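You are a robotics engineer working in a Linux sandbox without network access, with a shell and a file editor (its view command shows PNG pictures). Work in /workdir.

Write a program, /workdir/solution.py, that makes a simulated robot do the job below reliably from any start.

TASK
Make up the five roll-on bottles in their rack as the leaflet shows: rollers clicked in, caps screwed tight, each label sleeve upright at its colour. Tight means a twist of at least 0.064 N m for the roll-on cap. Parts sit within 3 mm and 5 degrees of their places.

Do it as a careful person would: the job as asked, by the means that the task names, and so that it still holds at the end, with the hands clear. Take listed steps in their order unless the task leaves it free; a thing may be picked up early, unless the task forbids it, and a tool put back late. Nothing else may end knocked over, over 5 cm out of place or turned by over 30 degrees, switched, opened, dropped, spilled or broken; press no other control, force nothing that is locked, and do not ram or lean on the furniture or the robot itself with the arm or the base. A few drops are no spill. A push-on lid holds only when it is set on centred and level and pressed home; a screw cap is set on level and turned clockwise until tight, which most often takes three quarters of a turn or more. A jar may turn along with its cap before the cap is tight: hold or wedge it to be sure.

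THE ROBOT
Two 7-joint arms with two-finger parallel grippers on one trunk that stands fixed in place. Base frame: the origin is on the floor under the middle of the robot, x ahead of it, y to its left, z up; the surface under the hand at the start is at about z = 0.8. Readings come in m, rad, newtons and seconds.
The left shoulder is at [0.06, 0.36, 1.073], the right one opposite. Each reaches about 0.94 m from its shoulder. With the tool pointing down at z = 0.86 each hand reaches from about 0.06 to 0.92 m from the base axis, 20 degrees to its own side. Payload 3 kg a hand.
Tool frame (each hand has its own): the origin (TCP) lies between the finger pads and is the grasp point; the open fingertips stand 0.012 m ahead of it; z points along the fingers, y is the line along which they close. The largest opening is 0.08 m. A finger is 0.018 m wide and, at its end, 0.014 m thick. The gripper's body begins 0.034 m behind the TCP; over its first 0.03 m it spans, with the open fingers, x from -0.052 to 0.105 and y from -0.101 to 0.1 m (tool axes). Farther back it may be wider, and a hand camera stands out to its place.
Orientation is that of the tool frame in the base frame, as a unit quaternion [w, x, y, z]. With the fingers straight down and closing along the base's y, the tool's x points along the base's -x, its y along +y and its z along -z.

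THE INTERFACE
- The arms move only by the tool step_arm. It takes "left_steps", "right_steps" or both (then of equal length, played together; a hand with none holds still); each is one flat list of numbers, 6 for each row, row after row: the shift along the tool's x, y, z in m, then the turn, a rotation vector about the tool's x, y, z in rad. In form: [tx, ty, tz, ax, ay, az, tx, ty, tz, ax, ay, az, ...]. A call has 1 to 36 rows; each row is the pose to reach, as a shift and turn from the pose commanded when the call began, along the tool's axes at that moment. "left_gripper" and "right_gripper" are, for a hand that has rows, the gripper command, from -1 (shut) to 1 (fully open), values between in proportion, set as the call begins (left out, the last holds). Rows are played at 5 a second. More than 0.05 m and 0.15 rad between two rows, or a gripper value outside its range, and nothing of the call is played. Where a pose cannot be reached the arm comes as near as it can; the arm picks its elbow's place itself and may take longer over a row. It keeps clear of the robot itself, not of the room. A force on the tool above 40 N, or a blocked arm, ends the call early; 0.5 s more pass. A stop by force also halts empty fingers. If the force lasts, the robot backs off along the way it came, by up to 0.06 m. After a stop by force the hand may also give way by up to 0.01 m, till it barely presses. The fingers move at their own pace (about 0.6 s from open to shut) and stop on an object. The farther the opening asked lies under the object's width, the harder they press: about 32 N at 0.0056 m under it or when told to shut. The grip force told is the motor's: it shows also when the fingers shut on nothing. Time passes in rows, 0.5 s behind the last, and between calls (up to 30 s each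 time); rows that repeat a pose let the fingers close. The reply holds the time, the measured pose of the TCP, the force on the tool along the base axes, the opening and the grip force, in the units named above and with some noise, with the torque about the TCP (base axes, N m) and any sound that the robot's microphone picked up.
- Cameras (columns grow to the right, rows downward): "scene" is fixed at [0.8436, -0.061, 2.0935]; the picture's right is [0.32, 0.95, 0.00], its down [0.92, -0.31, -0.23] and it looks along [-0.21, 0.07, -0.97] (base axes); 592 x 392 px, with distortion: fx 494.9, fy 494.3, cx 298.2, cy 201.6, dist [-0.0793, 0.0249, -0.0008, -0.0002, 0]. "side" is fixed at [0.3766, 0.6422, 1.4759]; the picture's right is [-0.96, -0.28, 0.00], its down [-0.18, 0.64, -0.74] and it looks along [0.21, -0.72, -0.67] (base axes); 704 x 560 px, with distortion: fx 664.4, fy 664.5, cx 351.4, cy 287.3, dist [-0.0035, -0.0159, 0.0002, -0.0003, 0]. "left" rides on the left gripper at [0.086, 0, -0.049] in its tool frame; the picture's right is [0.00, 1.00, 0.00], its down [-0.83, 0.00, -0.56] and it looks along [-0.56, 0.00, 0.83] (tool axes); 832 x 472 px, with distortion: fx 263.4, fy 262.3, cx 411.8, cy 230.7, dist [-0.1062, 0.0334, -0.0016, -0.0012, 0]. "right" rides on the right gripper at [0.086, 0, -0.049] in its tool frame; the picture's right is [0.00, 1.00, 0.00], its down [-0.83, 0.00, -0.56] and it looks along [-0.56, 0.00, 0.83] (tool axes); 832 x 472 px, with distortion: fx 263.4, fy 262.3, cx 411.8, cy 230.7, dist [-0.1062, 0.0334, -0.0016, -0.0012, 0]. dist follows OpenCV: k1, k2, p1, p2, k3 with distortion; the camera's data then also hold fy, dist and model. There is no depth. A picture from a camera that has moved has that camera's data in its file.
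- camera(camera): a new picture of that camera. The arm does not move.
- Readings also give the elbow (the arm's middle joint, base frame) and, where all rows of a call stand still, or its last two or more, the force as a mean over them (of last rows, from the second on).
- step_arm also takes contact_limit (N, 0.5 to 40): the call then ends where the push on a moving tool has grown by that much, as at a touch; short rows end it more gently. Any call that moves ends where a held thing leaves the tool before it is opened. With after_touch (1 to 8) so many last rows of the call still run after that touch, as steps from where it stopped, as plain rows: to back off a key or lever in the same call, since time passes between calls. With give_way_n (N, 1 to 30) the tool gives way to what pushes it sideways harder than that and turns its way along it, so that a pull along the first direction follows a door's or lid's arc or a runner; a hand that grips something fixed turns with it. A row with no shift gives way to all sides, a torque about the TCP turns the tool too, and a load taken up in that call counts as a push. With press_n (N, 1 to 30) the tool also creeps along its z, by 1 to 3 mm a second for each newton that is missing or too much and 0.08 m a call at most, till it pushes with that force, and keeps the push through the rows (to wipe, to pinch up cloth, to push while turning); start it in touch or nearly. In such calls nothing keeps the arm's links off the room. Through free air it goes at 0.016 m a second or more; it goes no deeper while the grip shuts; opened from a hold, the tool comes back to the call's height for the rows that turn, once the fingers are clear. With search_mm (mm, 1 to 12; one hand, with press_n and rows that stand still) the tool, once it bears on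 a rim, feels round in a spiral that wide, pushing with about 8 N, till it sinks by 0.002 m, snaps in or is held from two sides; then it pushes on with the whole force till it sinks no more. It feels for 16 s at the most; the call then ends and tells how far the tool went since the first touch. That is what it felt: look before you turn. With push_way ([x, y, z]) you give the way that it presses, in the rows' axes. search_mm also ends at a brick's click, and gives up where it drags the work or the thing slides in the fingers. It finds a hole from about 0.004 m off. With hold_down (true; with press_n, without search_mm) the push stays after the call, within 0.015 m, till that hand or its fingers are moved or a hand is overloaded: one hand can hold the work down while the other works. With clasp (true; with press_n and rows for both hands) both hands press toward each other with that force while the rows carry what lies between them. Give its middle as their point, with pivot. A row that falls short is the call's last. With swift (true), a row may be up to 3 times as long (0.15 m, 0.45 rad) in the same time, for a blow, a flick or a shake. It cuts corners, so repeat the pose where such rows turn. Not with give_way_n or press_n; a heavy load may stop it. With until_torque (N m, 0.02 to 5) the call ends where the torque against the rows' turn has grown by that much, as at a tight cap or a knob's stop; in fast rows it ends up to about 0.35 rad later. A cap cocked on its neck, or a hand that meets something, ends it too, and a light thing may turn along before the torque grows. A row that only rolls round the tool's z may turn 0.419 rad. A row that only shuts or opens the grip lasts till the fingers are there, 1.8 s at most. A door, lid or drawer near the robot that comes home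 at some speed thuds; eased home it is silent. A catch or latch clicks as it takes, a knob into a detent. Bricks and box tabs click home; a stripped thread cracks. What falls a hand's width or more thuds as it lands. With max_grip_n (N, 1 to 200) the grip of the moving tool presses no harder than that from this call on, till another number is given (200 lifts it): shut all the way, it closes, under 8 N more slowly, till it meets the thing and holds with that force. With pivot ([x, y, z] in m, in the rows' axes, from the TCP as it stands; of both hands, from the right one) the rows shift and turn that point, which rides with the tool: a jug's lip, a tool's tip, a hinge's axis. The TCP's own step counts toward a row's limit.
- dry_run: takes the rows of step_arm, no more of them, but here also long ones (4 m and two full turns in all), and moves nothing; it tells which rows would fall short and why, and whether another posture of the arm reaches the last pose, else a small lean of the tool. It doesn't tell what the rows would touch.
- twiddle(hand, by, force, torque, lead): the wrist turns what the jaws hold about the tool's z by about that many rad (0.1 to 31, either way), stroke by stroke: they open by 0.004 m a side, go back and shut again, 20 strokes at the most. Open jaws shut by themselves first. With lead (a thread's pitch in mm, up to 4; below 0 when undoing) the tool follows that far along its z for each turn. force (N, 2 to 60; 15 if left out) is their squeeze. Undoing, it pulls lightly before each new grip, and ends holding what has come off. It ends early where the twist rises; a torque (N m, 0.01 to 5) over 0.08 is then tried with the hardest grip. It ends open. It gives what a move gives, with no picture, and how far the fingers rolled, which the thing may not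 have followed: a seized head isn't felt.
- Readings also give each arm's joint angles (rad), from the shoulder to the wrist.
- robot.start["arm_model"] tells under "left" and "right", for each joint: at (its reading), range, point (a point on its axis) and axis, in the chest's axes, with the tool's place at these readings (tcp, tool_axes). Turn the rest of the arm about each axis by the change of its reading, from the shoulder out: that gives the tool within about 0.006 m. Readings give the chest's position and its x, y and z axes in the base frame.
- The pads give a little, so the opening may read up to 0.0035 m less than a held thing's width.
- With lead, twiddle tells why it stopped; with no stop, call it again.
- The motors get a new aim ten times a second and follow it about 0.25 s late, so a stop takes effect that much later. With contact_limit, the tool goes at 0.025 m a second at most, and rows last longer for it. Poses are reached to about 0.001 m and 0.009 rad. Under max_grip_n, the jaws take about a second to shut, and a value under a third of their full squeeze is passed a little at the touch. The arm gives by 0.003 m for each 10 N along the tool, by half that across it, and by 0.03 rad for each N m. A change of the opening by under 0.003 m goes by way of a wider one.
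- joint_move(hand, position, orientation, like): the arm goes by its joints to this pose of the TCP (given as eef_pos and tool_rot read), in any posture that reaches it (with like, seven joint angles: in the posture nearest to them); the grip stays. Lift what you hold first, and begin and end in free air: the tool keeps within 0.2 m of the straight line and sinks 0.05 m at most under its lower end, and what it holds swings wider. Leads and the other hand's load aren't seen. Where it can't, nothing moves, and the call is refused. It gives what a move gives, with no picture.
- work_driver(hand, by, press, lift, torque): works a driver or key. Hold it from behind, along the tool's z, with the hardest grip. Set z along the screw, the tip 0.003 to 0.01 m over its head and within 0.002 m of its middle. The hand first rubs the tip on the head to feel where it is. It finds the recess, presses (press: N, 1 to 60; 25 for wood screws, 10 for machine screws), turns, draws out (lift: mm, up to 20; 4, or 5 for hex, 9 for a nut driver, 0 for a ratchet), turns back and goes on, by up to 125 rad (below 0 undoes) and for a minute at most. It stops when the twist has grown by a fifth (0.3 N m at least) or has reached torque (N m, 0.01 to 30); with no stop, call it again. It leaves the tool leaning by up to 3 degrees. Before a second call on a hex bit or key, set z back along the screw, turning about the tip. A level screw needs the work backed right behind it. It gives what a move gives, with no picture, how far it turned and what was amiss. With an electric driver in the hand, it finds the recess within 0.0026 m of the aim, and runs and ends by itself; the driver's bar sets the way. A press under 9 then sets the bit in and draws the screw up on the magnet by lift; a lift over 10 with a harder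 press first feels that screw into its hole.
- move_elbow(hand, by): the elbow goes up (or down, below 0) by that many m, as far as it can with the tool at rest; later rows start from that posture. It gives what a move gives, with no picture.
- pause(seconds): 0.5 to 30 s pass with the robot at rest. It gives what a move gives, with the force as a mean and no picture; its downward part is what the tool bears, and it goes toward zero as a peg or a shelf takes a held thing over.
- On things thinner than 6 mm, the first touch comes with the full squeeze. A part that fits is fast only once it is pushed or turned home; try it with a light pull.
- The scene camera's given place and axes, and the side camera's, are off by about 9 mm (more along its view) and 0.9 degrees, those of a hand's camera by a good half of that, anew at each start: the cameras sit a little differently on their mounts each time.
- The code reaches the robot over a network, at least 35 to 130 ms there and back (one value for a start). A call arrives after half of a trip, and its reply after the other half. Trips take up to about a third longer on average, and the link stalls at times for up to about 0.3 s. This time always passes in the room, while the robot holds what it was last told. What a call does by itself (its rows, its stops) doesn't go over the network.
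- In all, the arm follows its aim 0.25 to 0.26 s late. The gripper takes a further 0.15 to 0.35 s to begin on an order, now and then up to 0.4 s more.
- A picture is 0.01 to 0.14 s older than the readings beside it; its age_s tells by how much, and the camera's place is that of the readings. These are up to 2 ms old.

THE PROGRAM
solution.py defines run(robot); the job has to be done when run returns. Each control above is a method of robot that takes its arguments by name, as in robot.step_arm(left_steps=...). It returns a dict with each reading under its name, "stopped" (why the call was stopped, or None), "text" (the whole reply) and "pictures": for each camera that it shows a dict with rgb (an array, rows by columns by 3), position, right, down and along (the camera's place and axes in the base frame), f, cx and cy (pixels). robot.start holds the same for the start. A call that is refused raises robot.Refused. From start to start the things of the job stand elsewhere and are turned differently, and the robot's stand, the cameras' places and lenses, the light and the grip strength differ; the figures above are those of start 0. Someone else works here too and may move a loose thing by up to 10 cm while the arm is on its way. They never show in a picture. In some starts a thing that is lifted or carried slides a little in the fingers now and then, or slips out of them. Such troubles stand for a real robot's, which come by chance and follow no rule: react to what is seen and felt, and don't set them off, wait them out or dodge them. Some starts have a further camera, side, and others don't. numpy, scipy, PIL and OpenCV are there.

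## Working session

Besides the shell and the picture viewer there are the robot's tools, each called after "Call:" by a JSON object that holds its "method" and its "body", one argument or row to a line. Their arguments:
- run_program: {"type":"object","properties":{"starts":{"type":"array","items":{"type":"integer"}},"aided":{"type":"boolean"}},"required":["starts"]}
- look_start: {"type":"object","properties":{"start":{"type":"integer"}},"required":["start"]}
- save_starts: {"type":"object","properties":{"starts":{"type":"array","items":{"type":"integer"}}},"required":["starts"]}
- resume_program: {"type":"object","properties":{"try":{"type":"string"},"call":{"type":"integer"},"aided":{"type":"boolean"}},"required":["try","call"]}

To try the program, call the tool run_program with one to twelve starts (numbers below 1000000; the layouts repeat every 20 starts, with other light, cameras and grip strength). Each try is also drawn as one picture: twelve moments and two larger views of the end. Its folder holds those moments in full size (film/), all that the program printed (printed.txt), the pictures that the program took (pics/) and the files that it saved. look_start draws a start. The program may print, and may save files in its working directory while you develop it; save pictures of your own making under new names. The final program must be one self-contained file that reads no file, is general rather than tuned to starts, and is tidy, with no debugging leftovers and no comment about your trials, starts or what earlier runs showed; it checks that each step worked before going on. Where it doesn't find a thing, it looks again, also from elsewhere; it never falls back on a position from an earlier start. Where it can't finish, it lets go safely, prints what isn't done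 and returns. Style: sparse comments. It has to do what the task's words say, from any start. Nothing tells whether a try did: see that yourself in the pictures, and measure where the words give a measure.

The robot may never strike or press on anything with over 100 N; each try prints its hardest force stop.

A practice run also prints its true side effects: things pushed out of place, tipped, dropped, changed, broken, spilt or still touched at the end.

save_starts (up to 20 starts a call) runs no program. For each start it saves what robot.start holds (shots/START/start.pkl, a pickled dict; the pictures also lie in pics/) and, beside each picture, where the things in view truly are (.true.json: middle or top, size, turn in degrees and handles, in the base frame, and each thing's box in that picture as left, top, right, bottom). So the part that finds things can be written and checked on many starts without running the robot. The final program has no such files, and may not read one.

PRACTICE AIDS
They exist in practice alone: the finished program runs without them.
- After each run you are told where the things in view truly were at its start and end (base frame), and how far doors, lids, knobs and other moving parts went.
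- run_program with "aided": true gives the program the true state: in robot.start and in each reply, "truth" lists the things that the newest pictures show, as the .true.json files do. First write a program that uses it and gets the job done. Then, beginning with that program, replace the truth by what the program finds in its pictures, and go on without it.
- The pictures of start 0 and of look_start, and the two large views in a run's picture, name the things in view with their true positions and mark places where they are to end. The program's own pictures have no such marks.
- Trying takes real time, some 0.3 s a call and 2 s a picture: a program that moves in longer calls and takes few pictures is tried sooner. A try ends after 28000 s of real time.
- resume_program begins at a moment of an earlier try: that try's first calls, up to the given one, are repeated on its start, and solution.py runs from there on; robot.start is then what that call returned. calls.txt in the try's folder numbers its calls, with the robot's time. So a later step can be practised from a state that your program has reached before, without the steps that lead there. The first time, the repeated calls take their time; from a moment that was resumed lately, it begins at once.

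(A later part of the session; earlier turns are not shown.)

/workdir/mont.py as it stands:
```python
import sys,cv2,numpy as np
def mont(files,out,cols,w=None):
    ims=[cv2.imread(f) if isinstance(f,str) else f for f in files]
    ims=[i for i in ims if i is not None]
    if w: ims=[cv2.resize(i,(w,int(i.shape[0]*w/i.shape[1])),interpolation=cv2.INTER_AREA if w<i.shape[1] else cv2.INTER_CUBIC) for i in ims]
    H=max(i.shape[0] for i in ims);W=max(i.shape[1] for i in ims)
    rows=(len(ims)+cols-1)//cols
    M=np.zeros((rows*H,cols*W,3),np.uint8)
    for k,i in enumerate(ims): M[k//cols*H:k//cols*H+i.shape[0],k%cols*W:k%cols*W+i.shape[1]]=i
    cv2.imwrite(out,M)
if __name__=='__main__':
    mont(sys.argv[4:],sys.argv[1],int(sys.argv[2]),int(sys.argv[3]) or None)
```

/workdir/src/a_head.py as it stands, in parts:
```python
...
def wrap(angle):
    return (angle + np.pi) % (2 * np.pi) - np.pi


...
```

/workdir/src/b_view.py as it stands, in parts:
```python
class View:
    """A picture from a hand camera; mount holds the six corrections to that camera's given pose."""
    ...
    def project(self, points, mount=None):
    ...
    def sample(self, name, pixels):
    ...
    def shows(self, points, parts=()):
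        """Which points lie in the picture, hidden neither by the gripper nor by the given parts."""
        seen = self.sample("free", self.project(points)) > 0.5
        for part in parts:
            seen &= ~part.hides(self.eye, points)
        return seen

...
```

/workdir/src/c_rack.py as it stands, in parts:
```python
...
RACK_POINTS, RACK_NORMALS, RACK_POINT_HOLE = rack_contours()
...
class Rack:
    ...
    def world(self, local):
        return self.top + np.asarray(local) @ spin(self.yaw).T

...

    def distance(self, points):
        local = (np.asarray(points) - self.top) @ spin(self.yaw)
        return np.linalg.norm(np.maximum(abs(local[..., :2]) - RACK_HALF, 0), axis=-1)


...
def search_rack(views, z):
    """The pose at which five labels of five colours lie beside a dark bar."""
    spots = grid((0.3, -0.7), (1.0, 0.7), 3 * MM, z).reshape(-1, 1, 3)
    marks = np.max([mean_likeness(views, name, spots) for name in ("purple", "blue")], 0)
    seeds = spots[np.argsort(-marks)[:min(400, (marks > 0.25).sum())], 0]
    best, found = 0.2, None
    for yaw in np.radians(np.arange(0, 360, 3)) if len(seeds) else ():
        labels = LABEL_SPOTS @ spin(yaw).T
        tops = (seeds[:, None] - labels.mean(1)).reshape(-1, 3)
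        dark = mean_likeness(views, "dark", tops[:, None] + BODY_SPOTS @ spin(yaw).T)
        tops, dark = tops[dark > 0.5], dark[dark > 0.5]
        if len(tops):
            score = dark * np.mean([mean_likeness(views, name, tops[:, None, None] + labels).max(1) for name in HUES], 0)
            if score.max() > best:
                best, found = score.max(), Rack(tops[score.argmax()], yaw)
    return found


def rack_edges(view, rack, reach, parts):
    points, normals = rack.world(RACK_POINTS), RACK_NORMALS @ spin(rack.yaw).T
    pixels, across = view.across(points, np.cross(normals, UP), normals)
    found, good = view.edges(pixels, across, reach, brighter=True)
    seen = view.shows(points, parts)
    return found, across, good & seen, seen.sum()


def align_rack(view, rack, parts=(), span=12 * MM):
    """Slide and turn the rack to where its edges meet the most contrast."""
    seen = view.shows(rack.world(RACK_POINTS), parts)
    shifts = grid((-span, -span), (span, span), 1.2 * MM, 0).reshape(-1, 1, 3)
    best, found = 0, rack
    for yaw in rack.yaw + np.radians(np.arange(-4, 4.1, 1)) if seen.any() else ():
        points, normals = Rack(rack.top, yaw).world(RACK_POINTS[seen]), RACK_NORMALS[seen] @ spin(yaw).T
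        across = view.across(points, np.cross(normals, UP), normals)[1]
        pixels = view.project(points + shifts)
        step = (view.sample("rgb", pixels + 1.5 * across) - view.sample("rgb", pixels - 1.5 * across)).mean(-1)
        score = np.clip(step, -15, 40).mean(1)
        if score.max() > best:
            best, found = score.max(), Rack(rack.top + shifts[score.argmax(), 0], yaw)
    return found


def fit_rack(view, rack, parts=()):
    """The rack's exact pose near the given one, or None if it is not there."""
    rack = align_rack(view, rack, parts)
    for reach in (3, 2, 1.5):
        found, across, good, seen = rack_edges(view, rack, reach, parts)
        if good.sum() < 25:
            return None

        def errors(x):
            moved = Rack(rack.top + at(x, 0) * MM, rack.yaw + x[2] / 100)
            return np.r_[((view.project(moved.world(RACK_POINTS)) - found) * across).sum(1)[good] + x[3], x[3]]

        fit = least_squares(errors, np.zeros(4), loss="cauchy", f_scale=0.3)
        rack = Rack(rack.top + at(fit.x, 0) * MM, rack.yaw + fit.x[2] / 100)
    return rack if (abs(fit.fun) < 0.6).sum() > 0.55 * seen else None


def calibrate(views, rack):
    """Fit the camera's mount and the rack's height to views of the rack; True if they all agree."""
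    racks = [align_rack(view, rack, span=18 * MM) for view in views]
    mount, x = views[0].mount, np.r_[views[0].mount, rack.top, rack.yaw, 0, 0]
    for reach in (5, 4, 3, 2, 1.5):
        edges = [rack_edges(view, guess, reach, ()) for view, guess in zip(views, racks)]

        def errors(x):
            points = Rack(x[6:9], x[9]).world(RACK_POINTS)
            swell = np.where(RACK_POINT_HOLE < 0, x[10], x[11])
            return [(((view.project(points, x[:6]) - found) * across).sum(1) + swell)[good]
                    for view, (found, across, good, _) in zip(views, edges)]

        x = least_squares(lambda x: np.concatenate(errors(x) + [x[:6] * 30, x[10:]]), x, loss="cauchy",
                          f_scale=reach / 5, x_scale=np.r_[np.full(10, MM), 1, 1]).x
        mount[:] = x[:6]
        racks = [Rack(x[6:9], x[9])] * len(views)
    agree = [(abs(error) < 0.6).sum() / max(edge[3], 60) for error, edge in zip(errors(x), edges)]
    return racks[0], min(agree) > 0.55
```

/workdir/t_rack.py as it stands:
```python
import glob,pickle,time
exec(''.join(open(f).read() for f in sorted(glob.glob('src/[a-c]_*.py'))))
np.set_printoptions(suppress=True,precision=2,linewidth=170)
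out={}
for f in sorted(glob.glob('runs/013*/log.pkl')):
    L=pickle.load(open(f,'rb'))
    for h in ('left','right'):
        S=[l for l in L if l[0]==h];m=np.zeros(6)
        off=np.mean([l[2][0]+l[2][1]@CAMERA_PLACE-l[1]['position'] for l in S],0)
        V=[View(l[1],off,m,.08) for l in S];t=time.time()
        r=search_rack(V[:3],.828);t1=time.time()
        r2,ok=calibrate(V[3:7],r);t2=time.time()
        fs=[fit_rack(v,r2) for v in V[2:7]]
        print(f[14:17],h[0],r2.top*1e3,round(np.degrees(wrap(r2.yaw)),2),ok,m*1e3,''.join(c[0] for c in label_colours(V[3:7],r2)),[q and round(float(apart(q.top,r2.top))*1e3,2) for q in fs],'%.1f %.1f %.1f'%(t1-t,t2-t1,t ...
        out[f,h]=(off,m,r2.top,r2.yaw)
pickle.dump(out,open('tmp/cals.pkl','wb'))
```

View /workdir/tmp/m.png

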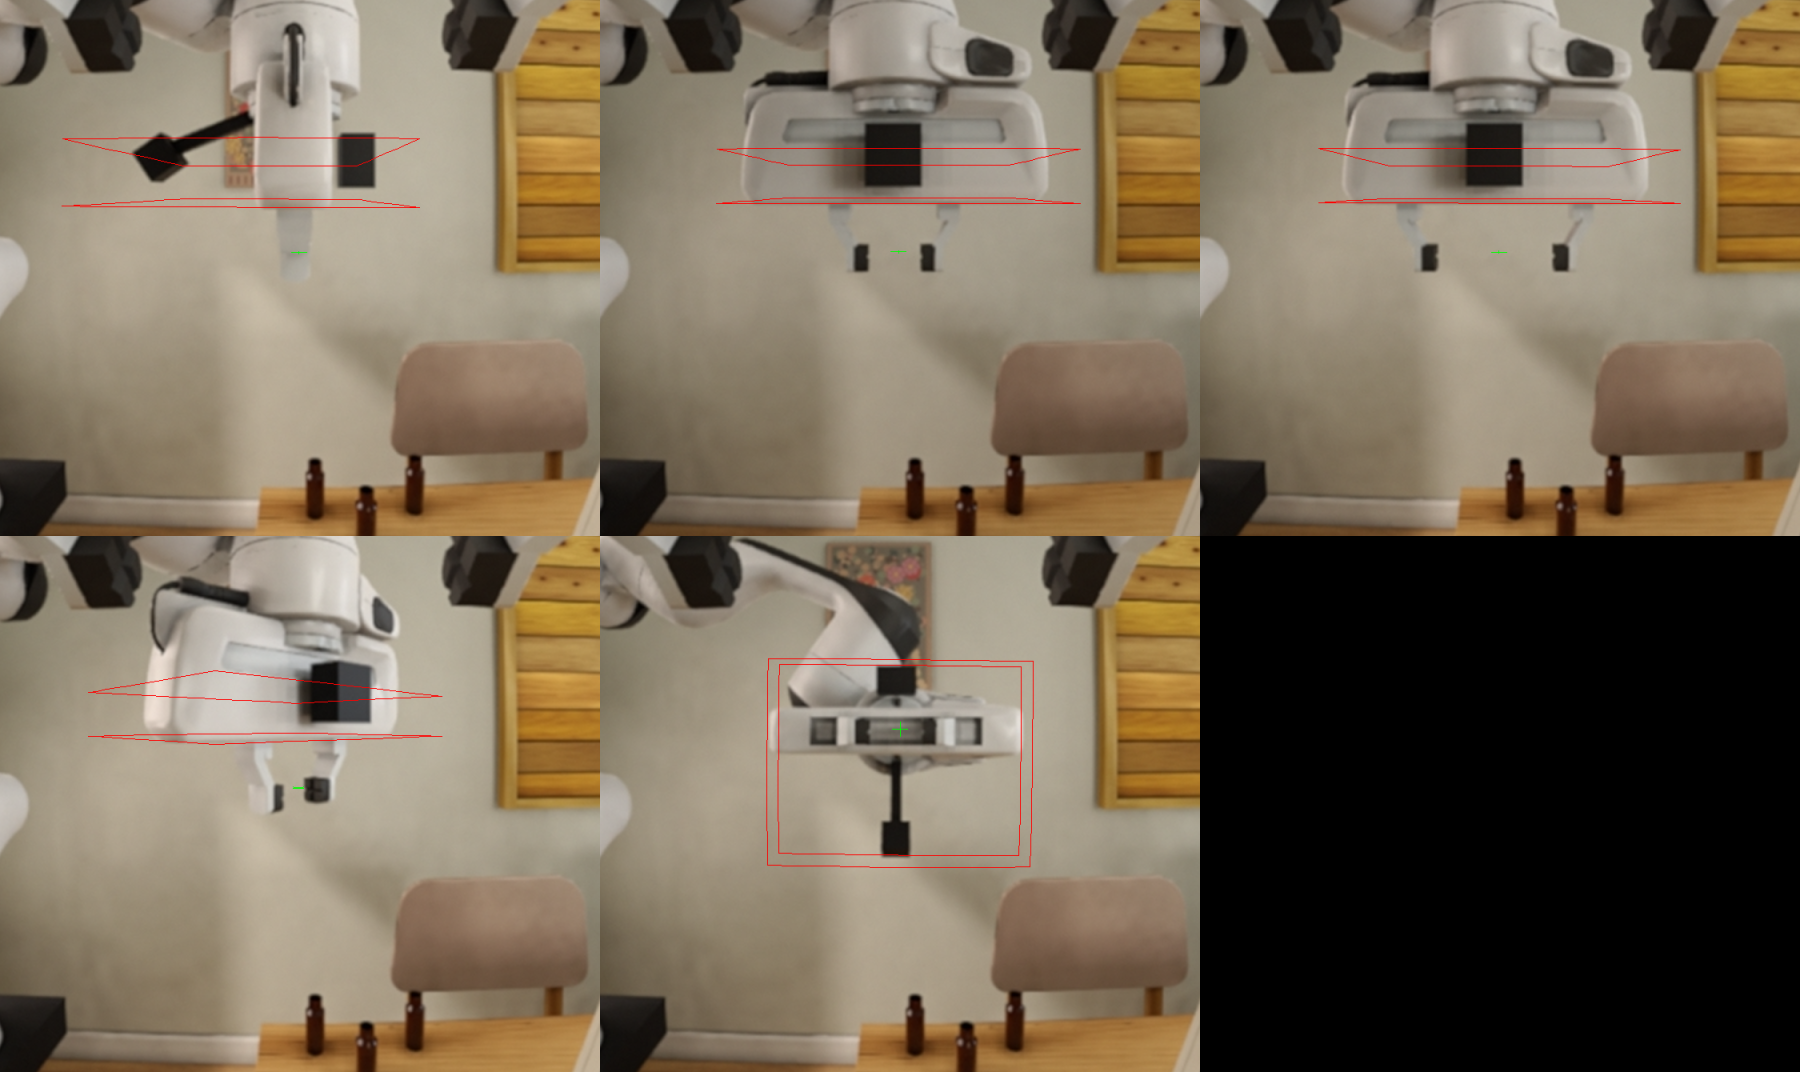

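```bash
cd /workdir
python - <<'E'
s=open('src/c_rack.py').read()
s=s.replace('''    def distance(self, points):''','''    def flipped(self):
        return Rack(self.world([0, 2 * LABEL_ROW, 0]), wrap(self.yaw + np.pi))

    def distance(self, points):''')
s=s.replace('''                best, found = score.max(), Rack(tops[score.argmax()], yaw)
    return found
''','''                best, found = score.max(), Rack(tops[score.argmax()], yaw)
    if found is None:
        return None
    return max(found, found.flipped(), key=lambda rack: sum(align_rack(view, rack)[1] for view in views))
''')
s=s.replace('''        score = np.clip(step, -15, 40).mean(1)
        if score.max() > best:
            best, found = score.max(), Rack(rack.top + shifts[score.argmax(), 0], yaw)
    return found
''','''        score = np.clip(step, -15, 40).sum(1)
        if score.max() > best:
            best, found = score.max(), Rack(rack.top + shifts[score.argmax(), 0], yaw)
    return found, best
''')
s=s.replace("rack = align_rack(view, rack, parts)\n","rack = align_rack(view, rack, parts)[0]\n").replace("span=18 * MM) for","span=18 * MM)[0] for")
open('src/c_rack.py','w').write(s)
E
python t_rack.py
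```

```text
101 l [722.65 102.74 828.24] -93.09 True [-1.25  1.5  -6.59  6.66 13.21 14.38] pgypb [0.58, 0.01, 0.06, 0.06, 0.07] 5.6 2.0 1.2
101 r [722.48 102.71 827.21] -93.03 True [-0.8  -5.6  -6.54 -5.69  4.16  0.99] pgypb [0.28, 0.01, 0.07, 0.08, 0.15] 4.9 1.7 1.3
103 l [787.82  85.33 828.34] -88.48 True [ 1.9  -1.3   5.99 -0.24 -2.72 -4.37] pgypb [0.57, 0.01, 0.03, 0.05, 0.05] 7.3 2.1 1.2
103 r [787.76  85.46 827.73] -88.53 True [ 8.91 -0.09  6.15  0.74 -5.69  8.41] pgypb [0.66, 0.04, 0.02, 0.02, 0.08] 5.1 1.4 0.9
106 l [714.1  124.28 828.04] -93.36 True [ 7.02 -0.55 -4.08 -6.48 -2.11  1.19] pgypb [0.25, 0.02, 0.11, 0.06, 0.14] 5.1 1.5 1.1
106 r [714.21 124.34 828.71] -93.37 True [ 2.06 -0.22  8.2  -3.92 -6.13 -1.37] pgypb [0.13, 0.03, 0.09, 0.04, 0.11] 5.4 1.6 1.2
108 l [730.57  -2.72 826.65] -89.32 True [-6.47  0.18  3.48 -5.11 -7.6   0.31] pgypb [0.68, 0.01, 0.05, 0.09, 0.1] 6.3 1.6 1.0
108 r [730.72  -2.68 827.42] -89.3 True [-0.03 -4.56  1.73 -5.21  9.09  3.99] pgypb [0.81, 0.04, 0.09, 0.07, 0.09] 5.2 1.4 1.0
112 l [727.62  66.43 826.98] -89.42 True [ 1.4  -1.83 -1.44 -8.05  0.17  5.52] pgypb [0.38, 0.04, 0.05, 0.05, 0.05] 4.6 1.6 1.0
112 r [727.84  66.77 827.2 ] -89.11 True [-4.04  1.72 -1.43  0.82 -0.67 -9.97] pgypb [1.64, 0.11, 0.07, 0.22, 0.25] 4.7 1.7 1.1
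115 l [728.21  41.13 828.09] 94.02 True [ 1.02 -1.22 -2.94 -6.06  3.3  -1.89] pgypb [0.42, 0.02, 0.0, 0.0, 0.04] 5.2 1.4 0.9
115 r [728.3   41.16 828.55] 94.1 True [-3.01  3.33  5.88  2.97  9.24  5.07] pgypb [0.35, 0.02, 0.07, 0.07, 0.11] 8.0 1.4 0.9
116 l [782.18 110.48 827.79] -93.06 True [ 7.74  4.3   4.29 -5.72  0.26  3.69] pgypb [0.39, 0.01, 0.02, 0.01, 0.04] 4.9 1.3 0.9
116 r [782.12 110.72 828.04] -92.93 True [ -0.97   0.66   6.5    0.68  -7.84 -10.06] pgypb [0.52, 0.05, 0.02, 0.05, 0.11] 5.9 1.0 0.7
118 l [778.02  -0.05 828.83] -89.94 True [ 1.36  1.77  0.19 -2.61  3.69 -8.8 ] pgypb [1.21, 0.01, 0.12, 0.11, 0.24] 4.4 1.1 0.8
118 r [777.87  -0.12 828.25] -89.95 True [ 0.11 -3.23 -2.86 -0.28  5.47 -9.  ] pgypb [0.38, 0.02, 0.1, 0.04, 0.11] 5.7 1.2 0.8
```

```bash
cd /workdir && python - <<'E'
s=open('src/c_rack.py').read()
i=s.index('def calibrate')
s=s[:i]+'''def calibrate(views, rack):
    """Fit the camera's mount to views of the rack; gives the rack, or None if the views do not agree."""
    racks = [align_rack(view, rack, span=18 * MM)[0] for view in views]
    z, x = rack.top[2], np.r_[views[0].mount, rack.top[:2], rack.yaw, 0, 0]
    for reach in (5, 4, 3, 2, 1.5):
        edges = [rack_edges(view, guess, reach, ()) for view, guess in zip(views, racks)]

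        def errors(x):
            points = Rack(at(x[6:], z), x[8]).world(RACK_POINTS)
            swell = np.where(RACK_POINT_HOLE < 0, x[9], x[10])
            return [(((view.project(points, x[:6]) - found) * across).sum(1) + swell)[good]
                    for view, (found, across, good, _) in zip(views, edges)]

        x = least_squares(lambda x: np.concatenate(errors(x) + [x[:6] * 30, x[9:]]), x, loss="cauchy",
                          f_scale=reach / 5, x_scale=np.r_[np.full(9, MM), 1, 1]).x
        views[0].mount[:] = x[:6]
        racks = [Rack(at(x[6:], z), x[8])] * len(views)
    agree = [(abs(error) < 0.6).sum() / max(edge[3], 60) for error, edge in zip(errors(x), edges)]
    return racks[0] if min(agree) > 0.55 else None


'''
open('src/c_rack.py','w').write(s)
s=open('t_rack.py').read()
s=s.replace("r2,ok=calibrate(V[3:7],r)","r2=calibrate(V[2:7],r);ok=1")
open('t_rack.py','w').write(s)
E
python t_rack.py
cat > ds.py <<'E'
import glob,pickle,time
exec(''.join(open(f).read() for f in sorted(glob.glob('src/[a-d]_*.py'))))
from mont import mont
np.set_printoptions(suppress=True,precision=2,linewidth=170)
cals=pickle.load(open('tmp/cals.pkl','rb'))
def kind_of(n): return 'bottle' if n.endswith('bottle') else 'roller' if 'insert' in n else 'cap' if 'cap' in n else n.split()[0] if 'sleeve' in n else None
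def load(s):
    f=f'runs/013_start{s}/log.pkl';L=pickle.load(open(f,'rb'));V={}
    for h in ('left','right'):
        off,m,top,yaw=cals[f,h]; V[h]=[View(l[1],off,m,.08) for l in L if l[0]==h]
    T={tuple(t['centre']):kind_of(t['name']) for l in L for t in l[3] if kind_of(t['name'])}
    return V,Rack(top,yaw),[(k,at(c,.8)) for c,k in T.items()]
STARTS=(101,103,106,108,112,115,116,118)
E
python - <<'E'
exec(open('ds.py').read())
S={}
for s in STARTS:
    V,rack,T=load(s); print(s,len(T),end='; ')
    for v in V['left']+V['right']:
        small=cv2.resize(v.rgb,None,fx=.125,fy=.125,interpolation=cv2.INTER_AREA)
        v.maps['bg']=cv2.resize(cv2.medianBlur(small,19),v.rgb.shape[1::-1]).astype(np.float32)
        for k,p in T:
            H={'bottle':68,'roller':22,'cap':32}.get(k,26)*MM
            pts=p+np.outer(np.linspace(.15,.85,5)*H,UP)
            if np.linalg.norm(p-v.eye)>.42: continue
            ok=v.shows(pts);px=v.project(pts)[ok]
            S.setdefault(k,[]).extend(np.c_[v.sample('rgb',px),v.sample('bg',px)])
print()
for k,a in S.items():
    a=np.clip(np.array(a,np.float32),1,255); hsv=cv2.cvtColor(a[None,:,:3]/255,cv2.COLOR_RGB2HSV)[0];b=cv2.cvtColor(a[None,:,3:]/255,cv2.COLOR_RGB2HSV)[0]
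    q=lambda x:np.percentile(x,[5,25,50,75,95])
    print(k,'h',q((hsv[:,0]+40)%360-40).round(),'s',q(hsv[:,1]),'v',q(hsv[:,2]),'s/bg',q(hsv[:,1]/b[:,1]),'g/bg',q(a[:,1]/a[:,4]))
print('bg',q(b[:,0]),q(b[:,1]),q(b[:,2]))
E
```

```text
101 l [722.67 102.75 828.  ] -93.03 1 [-1.23  1.77 -6.48  8.71 13.1  13.34] pgypb [0.17, 0.15, 0.08, 0.08, 0.14] 4.6 1.5 0.8
101 r [722.5  102.72 828.  ] -93.01 1 [-0.82 -4.93 -7.18 -4.48  4.25  0.7 ] pgypb [0.05, 0.15, 0.09, 0.1, 0.13] 3.9 1.4 0.9
103 l [787.8   85.31 828.  ] -88.51 1 [ 1.95 -1.73  6.31 -1.69 -3.1  -3.96] pgypb [0.11, 0.06, 0.07, 0.08, 0.06] 6.1 1.4 0.8
103 r [787.69  85.5  828.  ] -88.51 1 [ 8.62 -0.05  5.99  0.32 -4.21  8.29] pgypb [0.3, 0.14, 0.03, 0.04, 0.07] 4.1 1.3 0.8
106 l [714.1  124.31 828.  ] -93.3 1 [ 6.9  -0.5  -4.08 -6.07 -1.34  0.31] pgypb [0.06, 0.09, 0.12, 0.06, 0.13] 4.1 1.4 0.8
106 r [714.17 124.41 828.  ] -93.31 1 [ 2.02 -0.76  8.76 -4.76 -5.81 -2.4 ] pgypb [0.07, 0.2, 0.1, 0.03, 0.13] 4.2 1.4 0.8
108 l [730.61  -2.74 828.  ] -89.37 1 [-6.41  1.37  2.43 -2.41 -8.02  0.97] pgypb [0.04, 0.26, 0.13, 0.16, 0.09] 5.5 1.4 0.8
108 r [730.75  -2.66 828.  ] -89.24 1 [-0.01 -3.74  1.22 -2.36  8.97  2.98] pgypb [0.1, 0.04, 0.16, 0.12, 0.11] 4.9 1.4 0.8
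112 l [727.65  66.39 828.  ] -89.5 1 [ 1.54 -1.08 -2.18 -6.87 -0.77  6.87] pgypb [0.15, 0.36, 0.11, 0.09, 0.01] 3.8 1.4 0.8
112 r [727.87  66.49 828.  ] -89.51 1 [-3.8   1.73 -1.75 -1.31 -2.62 -3.08] pgypb [0.17, 0.7, 0.17, 0.21, 0.2] 3.8 1.4 0.8
115 l [728.18  41.14 828.  ] 94.04 1 [ 1.01 -1.52 -2.84 -7.34  3.39 -2.28] pgypb [0.13, 0.04, 0.02, 0.02, 0.04] 4.3 1.4 0.7
115 r [728.27  41.13 828.  ] 94.06 1 [-2.92  2.84  6.35  1.94  8.68  5.68] pgypb [0.02, 0.1, 0.1, 0.09, 0.09] 7.2 1.3 0.8
116 l [782.18 110.48 828.  ] -93.06 1 [ 7.67  4.25  4.15 -6.64  0.69  3.79] pgypb [0.14, 0.11, 0.03, 0.01, 0.06] 4.6 1.3 0.7
116 r [782.12 110.59 828.  ] -92.99 1 [-0.99  0.5   6.63  0.11 -7.9  -8.93] pgypb [0.19, 0.13, 0.03, 0.07, 0.09] 5.3 1.0 0.6
118 l [777.99  -0.04 828.  ] -89.91 1 [ 1.36  0.71  0.9  -5.79  3.65 -9.29] pgypb [0.25, 0.05, 0.14, 0.13, 0.26] 3.7 1.1 0.7
118 r [777.85  -0.13 828.  ] -89.95 1 [ 0.03 -3.54 -2.64 -1.14  5.9  -8.75] pgypb [0.1, 0.03, 0.1, 0.03, 0.12] 4.6 1.1 0.7
101 15; 103 15; 106 15; 108 15; 112 15; 115 15; 116 15; 118 15; 
bottle h [ 9. 15. 18. 21. 25.] s [0.54 0.84 0.88 0.91 0.96] v [0.14 0.21 0.27 0.33 0.47] s/bg [0.99 1.42 1.55 1.75 2.34] g/bg [0.06 0.15 0.2  0.26 0.48]
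green h [ 26.  87. 100. 106. 114.] s [0.43 0.55 0.71 0.82 0.92] v [0.03 0.08 0.2  0.43 0.61] s/bg [0.73 0.96 1.19 1.39 1.63] g/bg [0.05 0.14 0.38 0.84 1.26]
pink h [-7. -2.  3. 14. 22.] s [0.35 0.48 0.79 0.87 0.94] v [0.07 0.16 0.28 0.62 0.86] s/bg [0.61 0.89 1.27 1.39 1.59] g/bg [0.03 0.1  0.22 0.81 1.36]
blue h [ 12.  29. 206. 211. 225.] s [0.25 0.49 0.59 0.73 0.85] v [0.03 0.07 0.18 0.43 0.64] s/bg [0.44 0.83 1.03 1.23 1.5 ] g/bg [0.03 0.09 0.24 0.7  1.25]
roller h [29. 33. 36. 44. 56.] s [0.08 0.15 0.2  0.27 0.43] v [0.43 0.6  0.72 0.84 0.99] s/bg [0.17 0.3  0.4  0.51 0.82] g/bg [0.64 0.95 1.13 1.32 1.77]
purple h [-28.  12.  25. 293. 313.] s [0.32 0.44 0.67 0.76 0.86] v [0.04 0.08 0.16 0.42 0.66] s/bg [0.54 0.83 1.15 1.28 1.51] g/bg [0.02 0.06 0.15 0.54 0.95]
yellow h [23. 33. 42. 47. 50.] s [0.63 0.77 0.87 0.97 0.99] v [0.12 0.31 0.48 0.8  0.95] s/bg [1.22 1.45 1.64 1.83 2.19] g/bg [0.09 0.29 0.59 1.09 1.31]
cap h [20. 24. 26. 29. 38.] s [0.15 0.29 0.53 0.68 0.76] v [0.11 0.15 0.19 0.25 0.38] s/bg [0.31 0.56 1.04 1.34 1.67] g/bg [0.11 0.15 0.2  0.3  0.45]
bg [30.97 33.24 34.86 35.78 38.9 ] [0.4  0.47 0.52 0.54 0.59] [0.6  0.78 0.84 0.92 0.99]
```

```bash
cd /workdir && python - <<'E'
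import pickle,cv2,numpy as np
from mont import mont
ims=[]
for r in ('004','005','006','007','012'):
    import glob
    f=glob.glob(f'runs/{r}*/log.pkl')[0]
    L=pickle.load(open(f,'rb')); print(r,[(l[0][0],None if l[2] is None else round(l[2][0][2],3)) for l in L])
    if r in('005','006','007','012'): ims+=[cv2.rotate(l[1]['rgb'][60:340,270:560,::-1].copy(),cv2.ROTATE_180) for l in L if l[0] in('left','right')]
print(len(ims));mont(ims[:30],'tmp/m.png',6)
E
```

```text
004 [('l', np.float64(1.05)), ('l', np.float64(0.95)), ('l', np.float64(0.95)), ('l', np.float64(0.95)), ('l', np.float64(0.95)), ('l', np.float64(0.95)), ('l', np.float64(0.95)), ('l', np.float64(0.92)), ('l', np.float64(0.869)), ('l', np.float64(0.881)), ('l', np.float64(0.85)), ('l', np.float64(0.85)), ('l', np.float64(0.85)), ('l', np.float64(0.859)), ('l', np.float64(0.862)), ('l', np.float64(0.83)), ('l', np.float64(0.93)), ('l', np.float64(0.918)), ('l', np.float64(0.891)), ('l', np.float64(0.89)), ('l', np.float64(0.95)), ('l', np.float64(0.95)), ('l', np.float64(0.95)), ('r', np.float64(1.05)), ('r', np.float64(0.949)), ('r', np.float64(0.95)), ('r', np.float64(0.952)), ('r', np.float64(0.949)), ('r', np.float64(0.95)), ('r', np.float64(0.95)), ('r', np.float64(0.92)), ('r', np.float64(0.87))]
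005 [('l', np.float64(1.001)), ('l', np.float64(0.929)), ('l', np.float64(0.929)), ('l', np.float64(0.931)), ('l', np.float64(0.93)), ('l', np.float64(0.93)), ('l', np.float64(0.931)), ('l', np.float64(0.95)), ('l', np.float64(0.93)), ('l', np.float64(0.93)), ('l', np.float64(0.901)), ('r', np.float64(1.0)), ('r', np.float64(0.93)), ('r', np.float64(0.931)), ('r', np.float64(0.929)), ('r', np.float64(0.93)), ('r', np.float64(0.93)), ('r', np.float64(0.95)), ('r', np.float64(0.95)), ('r', np.float64(0.93)), ('r', np.float64(0.93)), ('r', np.float64(0.9))]
006 [('l', np.float64(0.877)), ('l', np.float64(0.9)), ('l', np.float64(0.9)), ('l', np.float64(0.888)), ('l', np.float64(0.888))]
007 [('l', np.float64(0.888)), ('l', np.float64(0.889)), ('l', np.float64(0.92)), ('l', np.float64(0.896))]
012 [('l', np.float64(0.933)), ('l', np.float64(0.862)), ('l', np.float64(0.92)), ('l', np.float64(0.876)), ('l', np.float64(0.904))]
36
```

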